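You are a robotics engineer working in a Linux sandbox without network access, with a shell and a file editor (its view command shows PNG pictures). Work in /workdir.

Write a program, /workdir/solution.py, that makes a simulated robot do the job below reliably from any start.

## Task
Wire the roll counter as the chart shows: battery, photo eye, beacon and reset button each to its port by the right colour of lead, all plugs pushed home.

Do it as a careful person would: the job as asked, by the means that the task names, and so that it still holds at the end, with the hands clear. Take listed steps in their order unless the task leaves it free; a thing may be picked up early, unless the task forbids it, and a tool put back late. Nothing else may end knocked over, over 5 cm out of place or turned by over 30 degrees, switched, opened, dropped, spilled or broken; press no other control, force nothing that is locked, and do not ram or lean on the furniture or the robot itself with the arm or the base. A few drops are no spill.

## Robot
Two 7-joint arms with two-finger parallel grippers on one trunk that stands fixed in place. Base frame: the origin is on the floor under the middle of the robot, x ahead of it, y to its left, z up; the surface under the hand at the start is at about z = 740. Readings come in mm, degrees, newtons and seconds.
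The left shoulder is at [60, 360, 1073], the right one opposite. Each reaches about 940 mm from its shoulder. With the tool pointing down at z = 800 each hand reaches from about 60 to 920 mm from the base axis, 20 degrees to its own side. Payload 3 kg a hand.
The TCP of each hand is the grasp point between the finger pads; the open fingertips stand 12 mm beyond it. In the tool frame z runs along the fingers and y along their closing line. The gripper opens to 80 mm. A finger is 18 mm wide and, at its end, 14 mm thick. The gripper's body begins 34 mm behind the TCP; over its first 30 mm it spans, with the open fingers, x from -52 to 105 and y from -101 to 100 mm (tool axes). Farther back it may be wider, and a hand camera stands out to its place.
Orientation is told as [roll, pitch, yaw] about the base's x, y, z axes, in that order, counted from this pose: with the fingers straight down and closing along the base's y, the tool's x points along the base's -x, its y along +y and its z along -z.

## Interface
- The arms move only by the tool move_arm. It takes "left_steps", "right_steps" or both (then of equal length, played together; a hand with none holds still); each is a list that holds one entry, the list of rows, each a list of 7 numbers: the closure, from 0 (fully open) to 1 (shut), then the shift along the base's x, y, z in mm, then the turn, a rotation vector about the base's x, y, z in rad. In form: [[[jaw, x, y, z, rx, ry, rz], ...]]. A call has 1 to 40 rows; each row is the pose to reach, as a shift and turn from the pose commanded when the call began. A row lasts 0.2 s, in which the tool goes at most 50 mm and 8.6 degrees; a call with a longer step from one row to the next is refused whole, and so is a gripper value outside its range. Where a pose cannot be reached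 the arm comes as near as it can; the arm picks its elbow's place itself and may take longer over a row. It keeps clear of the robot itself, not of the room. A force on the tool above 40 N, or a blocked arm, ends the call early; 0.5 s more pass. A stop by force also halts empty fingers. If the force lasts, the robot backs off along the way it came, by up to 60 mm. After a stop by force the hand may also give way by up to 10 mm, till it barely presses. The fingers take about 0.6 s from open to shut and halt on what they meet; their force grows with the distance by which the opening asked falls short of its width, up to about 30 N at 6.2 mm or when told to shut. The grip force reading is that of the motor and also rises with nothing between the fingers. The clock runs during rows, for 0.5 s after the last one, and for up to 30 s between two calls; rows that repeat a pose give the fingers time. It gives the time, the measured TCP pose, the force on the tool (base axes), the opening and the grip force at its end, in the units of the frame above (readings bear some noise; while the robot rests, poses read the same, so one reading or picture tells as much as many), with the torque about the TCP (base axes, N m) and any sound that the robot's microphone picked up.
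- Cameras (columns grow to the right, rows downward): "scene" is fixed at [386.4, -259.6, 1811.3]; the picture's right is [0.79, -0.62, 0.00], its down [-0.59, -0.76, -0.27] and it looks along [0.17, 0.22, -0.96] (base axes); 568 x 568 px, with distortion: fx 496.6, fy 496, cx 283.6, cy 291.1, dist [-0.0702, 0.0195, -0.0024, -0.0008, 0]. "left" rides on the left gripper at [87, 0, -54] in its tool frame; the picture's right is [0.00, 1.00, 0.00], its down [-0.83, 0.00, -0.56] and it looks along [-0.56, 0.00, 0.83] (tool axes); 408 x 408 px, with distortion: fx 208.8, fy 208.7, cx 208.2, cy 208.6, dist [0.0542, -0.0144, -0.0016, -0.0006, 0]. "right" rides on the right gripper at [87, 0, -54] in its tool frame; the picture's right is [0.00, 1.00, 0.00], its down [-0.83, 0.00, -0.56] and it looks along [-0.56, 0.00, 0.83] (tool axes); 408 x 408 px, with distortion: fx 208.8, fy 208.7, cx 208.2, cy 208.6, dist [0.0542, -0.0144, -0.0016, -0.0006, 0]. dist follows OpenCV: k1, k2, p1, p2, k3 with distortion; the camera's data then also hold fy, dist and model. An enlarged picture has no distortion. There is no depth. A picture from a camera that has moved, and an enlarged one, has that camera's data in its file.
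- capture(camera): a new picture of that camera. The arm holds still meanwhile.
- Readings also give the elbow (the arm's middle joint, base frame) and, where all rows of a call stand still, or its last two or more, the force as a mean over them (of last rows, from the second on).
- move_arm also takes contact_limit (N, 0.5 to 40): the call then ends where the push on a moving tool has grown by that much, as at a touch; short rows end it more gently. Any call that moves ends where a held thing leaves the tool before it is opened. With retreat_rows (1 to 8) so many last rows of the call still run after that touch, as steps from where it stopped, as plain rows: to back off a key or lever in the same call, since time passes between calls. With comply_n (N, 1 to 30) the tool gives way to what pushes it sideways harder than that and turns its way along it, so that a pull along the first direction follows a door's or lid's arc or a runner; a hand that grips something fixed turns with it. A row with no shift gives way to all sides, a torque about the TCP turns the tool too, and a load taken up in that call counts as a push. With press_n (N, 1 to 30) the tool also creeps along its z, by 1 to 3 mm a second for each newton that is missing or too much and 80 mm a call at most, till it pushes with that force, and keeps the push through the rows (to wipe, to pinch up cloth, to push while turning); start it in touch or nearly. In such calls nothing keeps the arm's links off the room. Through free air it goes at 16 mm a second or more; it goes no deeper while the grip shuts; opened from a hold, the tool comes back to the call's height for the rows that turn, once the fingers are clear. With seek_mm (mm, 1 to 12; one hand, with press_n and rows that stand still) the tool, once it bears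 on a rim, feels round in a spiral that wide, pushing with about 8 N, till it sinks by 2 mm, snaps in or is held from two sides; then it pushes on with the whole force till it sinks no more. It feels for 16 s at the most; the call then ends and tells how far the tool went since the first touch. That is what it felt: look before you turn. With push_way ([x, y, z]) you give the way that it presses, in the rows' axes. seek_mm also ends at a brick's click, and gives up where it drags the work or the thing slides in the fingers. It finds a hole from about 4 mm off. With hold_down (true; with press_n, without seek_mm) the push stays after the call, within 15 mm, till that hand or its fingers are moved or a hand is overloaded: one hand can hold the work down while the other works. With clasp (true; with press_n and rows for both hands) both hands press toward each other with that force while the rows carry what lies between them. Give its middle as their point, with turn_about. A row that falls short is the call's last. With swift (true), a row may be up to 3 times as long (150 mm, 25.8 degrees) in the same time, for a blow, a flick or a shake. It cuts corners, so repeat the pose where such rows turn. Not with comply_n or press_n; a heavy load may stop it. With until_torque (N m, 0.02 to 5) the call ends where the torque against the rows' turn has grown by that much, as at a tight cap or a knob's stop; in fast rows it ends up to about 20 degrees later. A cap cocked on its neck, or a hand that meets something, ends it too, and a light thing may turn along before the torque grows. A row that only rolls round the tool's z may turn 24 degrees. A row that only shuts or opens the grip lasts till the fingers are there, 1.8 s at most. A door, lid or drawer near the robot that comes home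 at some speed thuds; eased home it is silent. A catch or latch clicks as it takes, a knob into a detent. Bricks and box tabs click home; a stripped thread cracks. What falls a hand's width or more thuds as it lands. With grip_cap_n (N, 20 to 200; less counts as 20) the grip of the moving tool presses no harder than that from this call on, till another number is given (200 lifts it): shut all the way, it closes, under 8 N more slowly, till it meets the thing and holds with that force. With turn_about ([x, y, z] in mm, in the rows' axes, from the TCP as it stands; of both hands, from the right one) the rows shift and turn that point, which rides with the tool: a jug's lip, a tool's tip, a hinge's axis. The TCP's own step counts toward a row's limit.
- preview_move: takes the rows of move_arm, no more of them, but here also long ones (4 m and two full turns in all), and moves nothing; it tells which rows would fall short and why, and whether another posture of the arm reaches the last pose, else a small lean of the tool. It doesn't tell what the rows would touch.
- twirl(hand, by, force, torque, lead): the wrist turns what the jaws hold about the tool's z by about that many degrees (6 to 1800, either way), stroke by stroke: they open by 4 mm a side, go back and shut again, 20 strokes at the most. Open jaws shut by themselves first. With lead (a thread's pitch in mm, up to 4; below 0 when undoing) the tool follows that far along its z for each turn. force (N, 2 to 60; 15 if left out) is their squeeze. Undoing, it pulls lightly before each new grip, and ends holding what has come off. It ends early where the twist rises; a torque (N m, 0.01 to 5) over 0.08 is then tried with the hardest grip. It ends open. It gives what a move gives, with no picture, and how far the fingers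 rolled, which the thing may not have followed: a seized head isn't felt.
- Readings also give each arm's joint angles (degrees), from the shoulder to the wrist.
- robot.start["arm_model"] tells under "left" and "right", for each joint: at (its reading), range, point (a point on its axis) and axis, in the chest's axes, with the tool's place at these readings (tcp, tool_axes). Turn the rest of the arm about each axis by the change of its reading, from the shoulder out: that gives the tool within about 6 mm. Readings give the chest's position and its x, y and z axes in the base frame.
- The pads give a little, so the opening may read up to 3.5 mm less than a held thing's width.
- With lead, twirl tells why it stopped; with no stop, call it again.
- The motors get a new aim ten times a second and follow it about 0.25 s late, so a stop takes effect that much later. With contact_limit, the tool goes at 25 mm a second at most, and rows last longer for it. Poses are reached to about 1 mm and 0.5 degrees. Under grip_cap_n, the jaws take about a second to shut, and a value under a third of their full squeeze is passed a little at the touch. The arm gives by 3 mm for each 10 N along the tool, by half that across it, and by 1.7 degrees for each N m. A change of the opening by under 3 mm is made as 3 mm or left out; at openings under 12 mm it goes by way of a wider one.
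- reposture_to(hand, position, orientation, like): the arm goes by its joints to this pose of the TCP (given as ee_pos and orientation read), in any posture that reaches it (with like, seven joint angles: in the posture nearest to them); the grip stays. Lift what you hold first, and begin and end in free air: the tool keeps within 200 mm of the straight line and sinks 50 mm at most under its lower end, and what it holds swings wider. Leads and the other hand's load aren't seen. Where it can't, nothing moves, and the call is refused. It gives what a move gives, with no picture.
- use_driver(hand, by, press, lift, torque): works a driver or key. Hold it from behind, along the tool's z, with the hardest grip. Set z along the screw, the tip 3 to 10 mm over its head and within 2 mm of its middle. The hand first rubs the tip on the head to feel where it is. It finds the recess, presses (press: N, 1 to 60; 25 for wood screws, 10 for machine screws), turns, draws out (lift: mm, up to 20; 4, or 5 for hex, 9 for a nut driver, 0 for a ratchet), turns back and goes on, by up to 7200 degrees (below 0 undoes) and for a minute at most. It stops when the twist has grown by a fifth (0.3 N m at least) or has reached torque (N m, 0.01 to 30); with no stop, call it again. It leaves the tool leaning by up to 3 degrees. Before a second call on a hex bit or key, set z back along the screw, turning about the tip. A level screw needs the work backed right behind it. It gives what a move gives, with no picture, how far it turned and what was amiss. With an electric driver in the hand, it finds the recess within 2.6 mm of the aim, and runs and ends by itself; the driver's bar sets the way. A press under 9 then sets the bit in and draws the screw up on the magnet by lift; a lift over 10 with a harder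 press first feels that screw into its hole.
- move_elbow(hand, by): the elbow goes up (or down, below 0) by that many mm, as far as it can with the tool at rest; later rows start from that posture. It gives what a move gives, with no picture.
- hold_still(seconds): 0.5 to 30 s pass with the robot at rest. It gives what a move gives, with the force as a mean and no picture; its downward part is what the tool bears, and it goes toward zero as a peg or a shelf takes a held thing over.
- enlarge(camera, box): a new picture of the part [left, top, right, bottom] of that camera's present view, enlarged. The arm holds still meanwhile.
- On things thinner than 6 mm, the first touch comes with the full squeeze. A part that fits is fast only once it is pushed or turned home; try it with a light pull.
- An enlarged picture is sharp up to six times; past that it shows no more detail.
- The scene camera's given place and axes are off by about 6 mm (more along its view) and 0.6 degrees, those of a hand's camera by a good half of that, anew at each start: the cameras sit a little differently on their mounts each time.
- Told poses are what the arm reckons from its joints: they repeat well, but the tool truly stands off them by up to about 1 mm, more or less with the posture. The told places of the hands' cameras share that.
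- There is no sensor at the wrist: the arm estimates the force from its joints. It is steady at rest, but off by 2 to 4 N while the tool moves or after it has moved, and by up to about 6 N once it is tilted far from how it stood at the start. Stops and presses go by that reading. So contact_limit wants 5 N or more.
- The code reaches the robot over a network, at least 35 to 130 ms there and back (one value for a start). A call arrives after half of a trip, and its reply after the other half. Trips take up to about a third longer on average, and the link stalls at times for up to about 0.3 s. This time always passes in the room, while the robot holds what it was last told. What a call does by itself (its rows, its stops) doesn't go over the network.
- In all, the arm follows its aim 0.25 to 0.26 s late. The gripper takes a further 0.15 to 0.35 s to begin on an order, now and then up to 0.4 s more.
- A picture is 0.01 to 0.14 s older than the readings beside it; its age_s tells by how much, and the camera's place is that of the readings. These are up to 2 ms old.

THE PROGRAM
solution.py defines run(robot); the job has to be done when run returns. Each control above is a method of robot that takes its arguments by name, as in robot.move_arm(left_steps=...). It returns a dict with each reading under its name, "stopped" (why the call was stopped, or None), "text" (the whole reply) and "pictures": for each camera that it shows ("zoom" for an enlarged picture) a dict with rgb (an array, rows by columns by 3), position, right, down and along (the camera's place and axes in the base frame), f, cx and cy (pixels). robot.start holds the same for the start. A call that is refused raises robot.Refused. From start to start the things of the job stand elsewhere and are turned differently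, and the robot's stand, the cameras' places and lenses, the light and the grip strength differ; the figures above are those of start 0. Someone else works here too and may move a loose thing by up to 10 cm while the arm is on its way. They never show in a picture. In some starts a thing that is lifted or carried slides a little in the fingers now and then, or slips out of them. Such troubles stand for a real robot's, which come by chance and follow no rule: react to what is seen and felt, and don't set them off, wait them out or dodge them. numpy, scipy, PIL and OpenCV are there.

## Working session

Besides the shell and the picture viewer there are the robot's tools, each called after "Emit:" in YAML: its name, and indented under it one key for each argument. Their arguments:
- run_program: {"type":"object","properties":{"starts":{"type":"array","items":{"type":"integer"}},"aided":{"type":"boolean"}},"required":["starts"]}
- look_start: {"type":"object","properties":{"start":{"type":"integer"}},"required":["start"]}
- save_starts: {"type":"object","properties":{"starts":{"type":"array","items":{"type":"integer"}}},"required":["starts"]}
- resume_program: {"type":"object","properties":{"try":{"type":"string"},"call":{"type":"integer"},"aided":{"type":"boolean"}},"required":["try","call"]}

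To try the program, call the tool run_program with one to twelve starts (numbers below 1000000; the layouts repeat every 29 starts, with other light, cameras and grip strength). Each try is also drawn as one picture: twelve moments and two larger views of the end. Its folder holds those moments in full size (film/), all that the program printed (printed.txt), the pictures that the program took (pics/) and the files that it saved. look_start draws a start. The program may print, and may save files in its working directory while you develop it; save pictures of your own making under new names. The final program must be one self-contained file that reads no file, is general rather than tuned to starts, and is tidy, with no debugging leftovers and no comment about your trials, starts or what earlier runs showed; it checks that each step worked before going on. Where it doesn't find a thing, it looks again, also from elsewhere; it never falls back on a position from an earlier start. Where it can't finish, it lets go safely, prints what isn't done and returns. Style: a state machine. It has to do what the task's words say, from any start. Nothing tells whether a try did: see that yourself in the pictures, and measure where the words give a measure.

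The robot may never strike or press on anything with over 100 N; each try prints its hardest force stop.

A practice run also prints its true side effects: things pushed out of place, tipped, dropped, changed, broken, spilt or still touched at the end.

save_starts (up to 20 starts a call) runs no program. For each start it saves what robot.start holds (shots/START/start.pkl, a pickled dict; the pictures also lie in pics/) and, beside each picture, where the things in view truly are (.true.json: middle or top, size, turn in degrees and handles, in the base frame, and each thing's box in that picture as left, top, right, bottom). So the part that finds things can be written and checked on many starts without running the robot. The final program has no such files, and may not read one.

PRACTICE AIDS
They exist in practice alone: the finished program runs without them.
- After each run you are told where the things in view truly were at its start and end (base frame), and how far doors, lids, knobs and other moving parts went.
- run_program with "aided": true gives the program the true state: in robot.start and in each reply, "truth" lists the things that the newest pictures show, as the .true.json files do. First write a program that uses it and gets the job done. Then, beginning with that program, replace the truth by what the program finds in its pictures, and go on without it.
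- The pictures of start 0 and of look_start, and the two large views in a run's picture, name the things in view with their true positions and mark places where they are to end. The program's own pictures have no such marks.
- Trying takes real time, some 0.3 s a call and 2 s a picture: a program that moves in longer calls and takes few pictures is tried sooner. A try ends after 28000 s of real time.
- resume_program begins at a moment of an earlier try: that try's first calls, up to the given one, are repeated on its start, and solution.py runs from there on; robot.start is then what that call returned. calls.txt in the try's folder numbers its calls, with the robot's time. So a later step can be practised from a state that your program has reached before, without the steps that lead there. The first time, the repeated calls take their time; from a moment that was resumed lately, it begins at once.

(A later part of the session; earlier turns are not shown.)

Emit:
run_program:
  starts: [113228,153572,433935]
  aided: true

```text
start 113228: the program ran to its end; ended at 466 s after 324 calls; force stops 0; side effects: none; picture: runs/047_start113228/film.png
truly, at the start (base frame, mm): blue lead middle [744.0, -487.0, 743.0]; blue plug middle [848.0, -432.0, 747.0], turned -73.0 degrees; blue plug middle [861.0, -474.0, 747.0], turned -73.0 degrees; red lead middle [545.0, 250.0, 743.0]; red plug middle [655.0, 286.0, 747.0], turned -82.0 degrees; red plug middle [661.0, 243.0, 747.0], turned -82.0 degrees; green lead middle [720.0, -327.0, 743.0]; green plug middle [843.0, -311.0, 747.0], turned -119.0 degrees; green plug middle [822.0, -350.0, 747.0], turned -119.0 degrees; yellow lead middle [804.0, 368.0, 743.0]; yellow plug middle [919.0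, 340.0, 747.0], turned -114.0 degrees; yellow plug middle [901.0, 300.0, 747.0], turned -114.0 degrees
truly, at the end (base frame, mm): blue lead middle [615.0, -87.0, 763.0]; blue plug middle [697.0, -193.0, 780.0], turned -90.0 degrees; blue plug middle [697.0, 18.0, 780.0], turned -90.0 degrees; red lead middle [614.0, 73.0, 761.0]; red plug middle [695.0, -27.0, 780.0], turned -90.0 degrees; red plug middle [695.0, 175.0, 780.0], turned -89.0 degrees; green lead middle [619.0, -177.0, 764.0]; green plug middle [705.0, -275.0, 780.0], turned -90.0 degrees; green plug middle [705.0, -72.0, 780.0], turned -90.0 degrees; yellow lead middle [614.0, -11.0, 762.0]; yellow plug middle [697.0, -117.0, 779.0], turned -90.0 degrees; yellow plug middle [697.0, 93.0, 780.0], turned -89.0 degrees
spci spci spci spci spci sDspci sDspci spci vFvFvFvFvFvFvFvF 8 t 466.3

start 153572: the program ran to its end; ended at 477 s after 329 calls; force stops 0; side effects: none; picture: runs/047_start153572/film.png
truly, at the start (base frame, mm): blue lead middle [797.0, -304.0, 743.0]; blue plug middle [907.0, -260.0, 747.0], turned -79.0 degrees; blue plug middle [915.0, -303.0, 747.0], turned -79.0 degrees; red lead middle [744.0, 446.0, 743.0]; red plug middle [855.0, 478.0, 747.0], turned -84.0 degrees; red plug middle [860.0, 435.0, 747.0], turned -84.0 degrees; green lead middle [601.0, -238.0, 743.0]; green plug middle [722.0, -202.0, 747.0], turned -84.0 degrees; green plug middle [727.0, -246.0, 747.0], turned -84.0 degrees; yellow lead middle [579.0, 551.0, 743.0]; yellow plug middle [697.0, 562.0, 747.0], turned -95.0 degrees; yellow plug middle [693.0, 518.0, 747.0], turned -95.0 degrees
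truly, at the end (base frame, mm): blue lead middle [614.0, 63.0, 764.0]; blue plug middle [697.0, -43.0, 780.0], turned -90.0 degrees; blue plug middle [697.0, 168.0, 780.0], turned -90.0 degrees; red lead middle [614.0, 222.0, 761.0]; red plug middle [695.0, 123.0, 779.0], turned -90.0 degrees; red plug middle [695.0, 325.0, 780.0], turned -90.0 degrees; green lead middle [608.0, -24.0, 769.0]; green plug middle [705.0, -125.0, 780.0], turned -90.0 degrees; green plug middle [705.0, 77.0, 780.0], turned -90.0 degrees; yellow lead middle [614.0, 138.0, 764.0]; yellow plug middle [697.0, 33.0, 780.0], turned -91.0 degrees; yellow plug middle [697.0, 243.0, 780.0], turned -90.0 degrees
spci sDspci spcii sDspci spci spci spci spci vFvFvFvFvFvFvFvF 8 t 477.0

start 433935: the program ran to its end; ended at 498 s after 337 calls; force stops 0; side effects: none; picture: runs/047_start433935/film.png
truly, at the start (base frame, mm): blue lead middle [703.0, -533.0, 743.0]; blue plug middle [821.0, -525.0, 747.0], turned -98.0 degrees; blue plug middle [815.0, -568.0, 747.0], turned -98.0 degrees; red lead middle [566.0, 297.0, 743.0]; red plug middle [675.0, 258.0, 747.0], turned -121.0 degrees; red plug middle [653.0, 220.0, 747.0], turned -121.0 degrees; green lead middle [691.0, -444.0, 743.0]; green plug middle [806.0, -395.0, 747.0], turned -76.0 degrees; green plug middle [817.0, -438.0, 747.0], turned -77.0 degrees; yellow lead middle [685.0, 380.0, 743.0]; yellow plug middle [803.0, 376.0, 747.0], turned -102.0 degrees; yellow plug middle [793.0, 333.0, 747.0], turned -102.0 degrees
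truly, at the end (base frame, mm): blue lead middle [613.0, -136.0, 767.0]; blue plug middle [697.0, -242.0, 780.0], turned -91.0 degrees; blue plug middle [697.0, -32.0, 780.0], turned -90.0 degrees; red lead middle [615.0, 20.0, 765.0]; red plug middle [695.0, -77.0, 780.0], turned -90.0 degrees; red plug middle [695.0, 125.0, 780.0], turned -89.0 degrees; green lead middle [612.0, -224.0, 765.0]; green plug middle [705.0, -324.0, 780.0], turned -91.0 degrees; green plug middle [705.0, -122.0, 780.0], turned -90.0 degrees; yellow lead middle [601.0, -53.0, 767.0]; yellow plug middle [697.0, -167.0, 780.0], turned -90.0 degrees; yellow plug middle [697.0, 43.0, 780.0], turned -90.0 degrees
spci sDspci spci spci spci sDspci sDspci spci vFvFvFvFvFvFvFvF 8 t 498.1
```

```bash
cd /workdir; cp dev/final_047.py solution.py; md5sum solution.py; python3 - <<'E'
import os,random,re
used={int(re.search(r'start(\d+)',d).group(1)) for d in os.listdir('/workdir/runs') if 'start' in d}|{int(d) for d in os.listdir('/workdir/shots') if d.isdigit()}
first=[98923, 846488, 99276, 424585, 535632, 388083, 182034, 846086, 662995]
assert not used&set(first)
random.seed(48); lays={n%29 for n in first}; out=list(first)
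while len(lays)<29:
    n=random.randrange(1000,1000000)
    if n%29 not in lays and n not in used: lays.add(n%29); out.append(n)
print(out)
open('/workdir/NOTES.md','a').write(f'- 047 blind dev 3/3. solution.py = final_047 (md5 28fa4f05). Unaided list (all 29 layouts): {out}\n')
E
```

```text
28fa4f05c1d65439a5a88aa0f3cd1828  solution.py
[98923, 846488, 99276, 424585, 535632, 388083, 182034, 846086, 662995, 575785, 331777, 584957, 747110, 832690, 203079, 749544, 458029, 174687, 163153, 917044, 537451, 495705, 228650, 60349, 982892, 680536, 599883, 834606, 335778]
```

Emit:
run_program:
  starts: [98923,846488,99276,424585,535632,388083,182034,846086,662995,575785]

```text
start 98923: the program ran to its end; ended at 440 s after 334 calls; force stops 0; side effects: none; picture: runs/048_start98923/film.png
truly, at the start (base frame, mm): blue lead middle [558.0, -489.0, 743.0]; blue plug middle [674.0, -464.0, 747.0], turned -89.0 degrees; blue plug middle [675.0, -508.0, 747.0], turned -89.0 degrees; red lead middle [787.0, 255.0, 743.0]; red plug middle [896.0, 215.0, 747.0], turned -121.0 degrees; red plug middle [873.0, 177.0, 747.0], turned -121.0 degrees; green lead middle [585.0, -360.0, 743.0]; green plug middle [709.0, -341.0, 747.0], turned -91.0 degrees; green plug middle [708.0, -385.0, 747.0], turned -91.0 degrees; yellow lead middle [782.0, 315.0, 743.0]; yellow plug middle [872.0, 314.0, 747.0], turned -66.0 degrees; yellow plug middle [890.0, 274.0, 747.0], turned -66.0 degrees
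truly, at the end (base frame, mm): blue lead middle [608.0, -87.0, 771.0]; blue plug middle [697.0, -193.0, 780.0], turned -90.0 degrees; blue plug middle [697.0, 18.0, 780.0], turned -90.0 degrees; red lead middle [616.0, 69.0, 769.0]; red plug middle [695.0, -27.0, 780.0], turned -90.0 degrees; red plug middle [695.0, 175.0, 780.0], turned -89.0 degrees; green lead middle [613.0, -172.0, 765.0]; green plug middle [705.0, -275.0, 780.0], turned -90.0 degrees; green plug middle [705.0, -72.0, 780.0], turned -90.0 degrees; yellow lead middle [609.0, -7.0, 768.0]; yellow plug middle [697.0, -117.0, 780.0], turned -90.0 degrees; yellow plug middle [697.0, 93.0, 780.0], turned -89.0 degrees

start 846488: the program ran to its end; ended at 455 s after 344 calls; force stops 0; side effects: none; picture: runs/048_start846488/film.png
truly, at the start (base frame, mm): blue lead middle [700.0, -374.0, 743.0]; blue plug middle [814.0, -407.0, 747.0], turned -117.0 degrees; blue plug middle [794.0, -446.0, 747.0], turned -117.0 degrees; red lead middle [771.0, 278.0, 743.0]; red plug middle [871.0, 283.0, 747.0], turned -74.0 degrees; red plug middle [883.0, 241.0, 747.0], turned -74.0 degrees; green lead middle [567.0, -333.0, 744.0]; green plug middle [690.0, -305.0, 747.0], turned -88.0 degrees; green plug middle [691.0, -350.0, 748.0], turned -87.0 degrees; yellow lead middle [603.0, 379.0, 743.0]; yellow plug middle [708.0, 431.0, 747.0], turned -75.0 degrees; yellow plug middle [720.0, 389.0, 747.0], turned -75.0 degrees
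truly, at the end (base frame, mm): blue lead middle [610.0, -38.0, 770.0]; blue plug middle [697.0, -143.0, 780.0], turned -90.0 degrees; blue plug middle [697.0, 67.0, 780.0], turned -90.0 degrees; red lead middle [614.0, 122.0, 761.0]; red plug middle [695.0, 22.0, 780.0], turned -90.0 degrees; red plug middle [695.0, 225.0, 780.0], turned -90.0 degrees; green lead middle [610.0, -123.0, 768.0]; green plug middle [705.0, -225.0, 780.0], turned -90.0 degrees; green plug middle [705.0, -22.0, 780.0], turned -90.0 degrees; yellow lead middle [609.0, 39.0, 769.0]; yellow plug middle [697.0, -67.0, 780.0], turned -90.0 degrees; yellow plug middle [697.0, 143.0, 780.0], turned -90.0 degrees

start 99276: the program ran to its end; ended at 391 s after 294 calls; force stops 0; side effects: none; picture: runs/048_start99276/film.png
truly, at the start (base frame, mm): blue lead middle [791.0, -485.0, 743.0]; blue plug middle [877.0, -403.0, 747.0], turned -57.0 degrees; blue plug middle [900.0, -440.0, 747.0], turned -57.0 degrees; red lead middle [723.0, 308.0, 743.0]; red plug middle [835.0, 338.0, 747.0], turned -86.0 degrees; red plug middle [838.0, 294.0, 747.0], turned -86.0 degrees; green lead middle [791.0, -266.0, 743.0]; green plug middle [908.0, -240.0, 747.0], turned -120.0 degrees; green plug middle [886.0, -278.0, 747.0], turned -120.0 degrees; yellow lead middle [794.0, 392.0, 743.0]; yellow plug middle [904.0, 435.0, 747.0], turned -79.0 degrees; yellow plug middle [912.0, 392.0, 747.0], turned -79.0 degrees
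truly, at the end (base frame, mm): blue lead middle [609.0, -38.0, 770.0]; blue plug middle [697.0, -143.0, 780.0], turned -90.0 degrees; red lead middle [614.0, 120.0, 766.0]; red plug middle [695.0, 23.0, 780.0], turned -90.0 degrees; red plug middle [695.0, 225.0, 780.0], turned -89.0 degrees; green lead middle [616.0, -119.0, 766.0]; green plug middle [705.0, -225.0, 780.0], turned -90.0 degrees; green plug middle [705.0, -22.0, 780.0], turned -90.0 degrees; yellow lead middle [600.0, 48.0, 768.0]; yellow plug middle [697.0, -67.0, 780.0], turned -90.0 degrees; yellow plug middle [697.0, 143.0, 780.0], turned -90.0 degrees

start 424585: the program ran to its end; ended at 410 s after 296 calls; force stops 0; side effects: none; picture: runs/048_start424585/film.png
truly, at the start (base frame, mm): blue lead middle [637.0, -393.0, 743.0]; blue plug middle [747.0, -351.0, 747.0], turned -79.0 degrees; blue plug middle [755.0, -394.0, 747.0], turned -79.0 degrees; red lead middle [745.0, 395.0, 743.0]; red plug middle [859.0, 377.0, 747.0], turned -110.0 degrees; red plug middle [844.0, 336.0, 747.0], turned -110.0 degrees; green lead middle [698.0, -341.0, 744.0]; green plug middle [781.0, -250.0, 747.0], turned -53.0 degrees; green plug middle [812.0, -283.0, 747.0], turned -54.0 degrees; yellow lead middle [678.0, 514.0, 743.0]; yellow plug middle [795.0, 497.0, 747.0], turned -109.0 degrees; yellow plug middle [780.0, 456.0, 747.0], turned -109.0 degrees
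truly, at the end (base frame, mm): blue lead middle [613.0, 13.0, 765.0]; blue plug middle [697.0, -93.0, 780.0], turned -90.0 degrees; blue plug middle [697.0, 117.0, 780.0], turned -90.0 degrees; red lead middle [614.0, 174.0, 761.0]; red plug middle [695.0, 73.0, 780.0], turned -90.0 degrees; red plug middle [695.0, 275.0, 780.0], turned -90.0 degrees; green lead middle [611.0, -72.0, 766.0]; green plug middle [705.0, -175.0, 780.0], turned -90.0 degrees; green plug middle [705.0, 28.0, 780.0], turned -90.0 degrees; yellow lead middle [614.0, 89.0, 765.0]; yellow plug middle [697.0, -17.0, 780.0], turned -91.0 degrees; yellow plug middle [697.0, 193.0, 780.0], turned -90.0 degrees

start 535632: the program ran to its end; ended at 610 s after 428 calls; force stops 0; side effects: none; picture: runs/048_start535632/film.png
truly, at the start (base frame, mm): blue lead middle [802.0, -288.0, 743.0]; blue plug middle [893.0, -213.0, 747.0], turned -62.0 degrees; blue plug middle [914.0, -252.0, 747.0], turned -62.0 degrees; red lead middle [751.0, 394.0, 743.0]; red plug middle [857.0, 434.0, 747.0], turned -75.0 degrees; red plug middle [868.0, 392.0, 747.0], turned -75.0 degrees; green lead middle [606.0, -149.0, 743.0]; green plug middle [721.0, -201.0, 747.0], turned -125.0 degrees; green plug middle [696.0, -237.0, 747.0], turned -125.0 degrees; yellow lead middle [586.0, 493.0, 743.0]; yellow plug middle [673.0, 572.0, 747.0], turned -59.0 degrees; yellow plug middle [696.0, 535.0, 747.0], turned -59.0 degrees
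truly, at the end (base frame, mm): blue lead middle [616.0, 65.0, 763.0]; blue plug middle [697.0, -43.0, 780.0], turned -90.0 degrees; red lead middle [614.0, 221.0, 760.0]; red plug middle [695.0, 123.0, 780.0], turned -90.0 degrees; red plug middle [695.0, 325.0, 779.0], turned -89.0 degrees; green lead middle [628.0, -4.0, 769.0]; green plug middle [705.0, 77.0, 780.0], turned -90.0 degrees; green plug middle [705.0, -125.0, 780.0], turned -90.0 degrees; yellow lead middle [613.0, 139.0, 763.0]; yellow plug middle [697.0, 33.0, 780.0], turned -91.0 degrees; yellow plug middle [697.0, 243.0, 780.0], turned -89.0 degrees

start 388083: the program ran to its end; ended at 399 s after 295 calls; force stops 0; side effects: none; picture: runs/048_start388083/film.png
truly, at the start (base frame, mm): blue lead middle [768.0, -454.0, 743.0]; blue plug middle [879.0, -415.0, 747.0], turned -82.0 degrees; blue plug middle [886.0, -458.0, 747.0], turned -82.0 degrees; red lead middle [605.0, 276.0, 743.0]; red plug middle [699.0, 344.0, 747.0], turned -65.0 degrees; red plug middle [717.0, 304.0, 747.0], turned -65.0 degrees; green lead middle [668.0, -300.0, 743.0]; green plug middle [793.0, -287.0, 747.0], turned -94.0 degrees; green plug middle [789.0, -331.0, 747.0], turned -94.0 degrees; yellow lead middle [715.0, 429.0, 743.0]; yellow plug middle [829.0, 396.0, 747.0], turned -117.0 degrees; yellow plug middle [809.0, 357.0, 747.0], turned -117.0 degrees
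truly, at the end (base frame, mm): blue lead middle [609.0, -37.0, 770.0]; blue plug middle [697.0, -143.0, 780.0], turned -90.0 degrees; blue plug middle [697.0, 67.0, 780.0], turned -90.0 degrees; red lead middle [614.0, 119.0, 766.0]; red plug middle [695.0, 23.0, 780.0], turned -90.0 degrees; red plug middle [695.0, 225.0, 780.0], turned -90.0 degrees; green lead middle [606.0, -125.0, 771.0]; green plug middle [705.0, -225.0, 780.0], turned -90.0 degrees; green plug middle [705.0, -22.0, 780.0], turned -90.0 degrees; yellow lead middle [601.0, 47.0, 768.0]; yellow plug middle [697.0, -67.0, 780.0], turned -90.0 degrees; yellow plug middle [697.0, 143.0, 780.0], turned -90.0 degrees

start 182034: the program ran to its end; ended at 404 s after 309 calls; force stops 0; side effects: none; picture: runs/048_start182034/film.png
truly, at the start (base frame, mm): blue lead middle [711.0, -456.0, 743.0]; blue plug middle [821.0, -500.0, 747.0], turned -122.0 degrees; blue plug middle [798.0, -537.0, 747.0], turned -122.0 degrees; red lead middle [740.0, 186.0, 743.0]; red plug middle [845.0, 191.0, 747.0], turned -80.0 degrees; red plug middle [853.0, 148.0, 747.0], turned -80.0 degrees; green lead middle [820.0, -450.0, 747.0]; green plug middle [916.0, -375.0, 747.0], turned -53.0 degrees; green plug middle [942.0, -410.0, 747.0], turned -53.0 degrees; yellow lead middle [696.0, 355.0, 743.0]; yellow plug middle [814.0, 350.0, 747.0], turned -103.0 degrees; yellow plug middle [804.0, 308.0, 747.0], turned -103.0 degrees
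truly, at the end (base frame, mm): blue lead middle [607.0, -139.0, 771.0]; blue plug middle [697.0, -243.0, 780.0], turned -90.0 degrees; blue plug middle [697.0, -33.0, 780.0], turned -90.0 degrees; red lead middle [615.0, 24.0, 761.0]; red plug middle [695.0, -78.0, 780.0], turned -90.0 degrees; red plug middle [695.0, 125.0, 780.0], turned -90.0 degrees; green lead middle [609.0, -225.0, 771.0]; green plug middle [705.0, -325.0, 780.0], turned -90.0 degrees; green plug middle [705.0, -122.0, 780.0], turned -90.0 degrees; yellow lead middle [609.0, -61.0, 769.0]; yellow plug middle [697.0, -167.0, 780.0], turned -90.0 degrees; yellow plug middle [697.0, 43.0, 780.0], turned -90.0 degrees

start 846086: the program ran to its end; ended at 437 s after 324 calls; force stops 0; side effects: none; picture: runs/048_start846086/film.png
truly, at the start (base frame, mm): blue lead middle [818.0, -389.0, 743.0]; blue plug middle [927.0, -343.0, 747.0], turned -78.0 degrees; blue plug middle [936.0, -386.0, 747.0], turned -78.0 degrees; red lead middle [666.0, 376.0, 743.0]; red plug middle [779.0, 399.0, 747.0], turned -90.0 degrees; red plug middle [780.0, 355.0, 747.0], turned -90.0 degrees; green lead middle [756.0, -309.0, 743.0]; green plug middle [864.0, -244.0, 747.0], turned -69.0 degrees; green plug middle [879.0, -285.0, 747.0], turned -69.0 degrees; yellow lead middle [732.0, 533.0, 743.0]; yellow plug middle [840.0, 485.0, 747.0], turned -124.0 degrees; yellow plug middle [815.0, 449.0, 747.0], turned -124.0 degrees
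truly, at the end (base frame, mm): blue lead middle [659.0, 12.0, 770.0]; blue plug middle [747.0, -93.0, 780.0], turned -90.0 degrees; blue plug middle [747.0, 117.0, 780.0], turned -90.0 degrees; red lead middle [664.0, 169.0, 765.0]; red plug middle [745.0, 73.0, 780.0], turned -90.0 degrees; red plug middle [745.0, 275.0, 780.0], turned -90.0 degrees; green lead middle [657.0, -75.0, 769.0]; green plug middle [755.0, -175.0, 780.0], turned -90.0 degrees; green plug middle [755.0, 28.0, 780.0], turned -90.0 degrees; yellow lead middle [652.0, 98.0, 767.0]; yellow plug middle [747.0, -17.0, 780.0], turned -91.0 degrees; yellow plug middle [747.0, 193.0, 780.0], turned -90.0 degrees

start 662995: the program ran to its end; ended at 498 s after 368 calls; force stops 0; side effects: none; picture: runs/048_start662995/film.png
truly, at the start (base frame, mm): blue lead middle [603.0, -496.0, 743.0]; blue plug middle [715.0, -460.0, 747.0], turned -83.0 degrees; blue plug middle [720.0, -503.0, 747.0], turned -83.0 degrees; red lead middle [768.0, 200.0, 792.0]; red plug middle [829.0, 266.0, 747.0], turned -57.0 degrees; red plug middle [853.0, 229.0, 747.0], turned -57.0 degrees; green lead middle [559.0, -307.0, 743.0]; green plug middle [678.0, -347.0, 747.0], turned -119.0 degrees; green plug middle [657.0, -386.0, 747.0], turned -119.0 degrees; yellow lead middle [658.0, 298.0, 743.0]; yellow plug middle [748.0, 375.0, 747.0], turned -60.0 degrees; yellow plug middle [770.0, 337.0, 747.0], turned -60.0 degrees
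truly, at the end (base frame, mm): blue lead middle [611.0, -88.0, 768.0]; blue plug middle [697.0, -193.0, 780.0], turned -90.0 degrees; blue plug middle [697.0, 17.0, 780.0], turned -90.0 degrees; red lead middle [633.0, 53.0, 767.0]; red plug middle [695.0, 175.0, 780.0], turned -89.0 degrees; red plug middle [695.0, -27.0, 780.0], turned -90.0 degrees; green lead middle [612.0, -172.0, 766.0]; green plug middle [705.0, -275.0, 780.0], turned -90.0 degrees; green plug middle [705.0, -72.0, 780.0], turned -90.0 degrees; yellow lead middle [613.0, -12.0, 766.0]; yellow plug middle [697.0, -117.0, 780.0], turned -90.0 degrees; yellow plug middle [697.0, 93.0, 780.0], turned -89.0 degrees

start 575785: the program ran to its end; ended at 461 s after 339 calls; force stops 0; side effects: none; picture: runs/048_start575785/film.png
truly, at the start (base frame, mm): blue lead middle [764.0, -320.0, 743.0]; blue plug middle [865.0, -259.0, 747.0], turned -70.0 degrees; blue plug middle [880.0, -300.0, 747.0], turned -70.0 degrees; red lead middle [777.0, 318.0, 743.0]; red plug middle [893.0, 314.0, 747.0], turned -103.0 degrees; red plug middle [883.0, 271.0, 747.0], turned -103.0 degrees; green lead middle [684.0, -393.0, 744.0]; green plug middle [781.0, -314.0, 747.0], turned -56.0 degrees; green plug middle [799.0, -347.0, 747.0], turned -59.0 degrees; yellow lead middle [709.0, 454.0, 743.0]; yellow plug middle [825.0, 474.0, 747.0], turned -91.0 degrees; yellow plug middle [824.0, 430.0, 747.0], turned -91.0 degrees
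truly, at the end (base frame, mm): blue lead middle [607.0, -38.0, 771.0]; blue plug middle [697.0, -143.0, 780.0], turned -90.0 degrees; blue plug middle [697.0, 67.0, 780.0], turned -90.0 degrees; red lead middle [614.0, 119.0, 764.0]; red plug middle [695.0, 23.0, 780.0], turned -90.0 degrees; red plug middle [695.0, 225.0, 779.0], turned -89.0 degrees; green lead middle [611.0, -125.0, 773.0]; green plug middle [705.0, -22.0, 780.0], turned 90.0 degrees; green plug middle [705.0, -225.0, 780.0], turned 90.0 degrees; yellow lead middle [600.0, 47.0, 768.0]; yellow plug middle [697.0, -67.0, 780.0], turned -90.0 degrees; yellow plug middle [697.0, 143.0, 780.0], turned -90.0 degrees
```

```bash
cd /workdir; md5sum solution.py dev/final_047.py; ls runs | grep '^048'; for d in runs/048_*; do echo "== $d"; cat $d/printed.txt; done; cat dev/ends.py
```

```text
28fa4f05c1d65439a5a88aa0f3cd1828  solution.py
28fa4f05c1d65439a5a88aa0f3cd1828  dev/final_047.py
048_start182034
048_start388083
048_start424585
048_start535632
048_start575785
048_start662995
048_start846086
048_start846488
048_start98923
048_start99276
== runs/048_start182034
== runs/048_start388083
== runs/048_start424585
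== runs/048_start535632
== runs/048_start575785
== runs/048_start662995
== runs/048_start846086
== runs/048_start846488
== runs/048_start98923
== runs/048_start99276
import glob,os,cv2,sys,numpy as np
rows=[]
for r in sys.argv[2:]:
    F=sorted(glob.glob(f'/workdir/runs/{r}/pics/*zoom*.png'),key=lambda f:int(os.path.basename(f).split('_')[0]))[-8:]
    s=int(sys.argv[1]); ims=[cv2.resize(cv2.imread(f)[::-1,::-1],(s,s),interpolation=cv2.INTER_AREA) for f in F]
    rows+=[np.hstack(ims[:4]),np.hstack(ims[4:])] if s>200 else [np.hstack(ims)]
cv2.imwrite('/workdir/view/a.png',np.vstack(rows))
```

```bash
cd /workdir; python3 dev/ends.py 190 048_start98923 048_start846488 048_start99276 048_start424585 048_start535632 048_start388083 048_start182034 048_start846086 048_start662995 048_start575785
```

```text
(no output)
```

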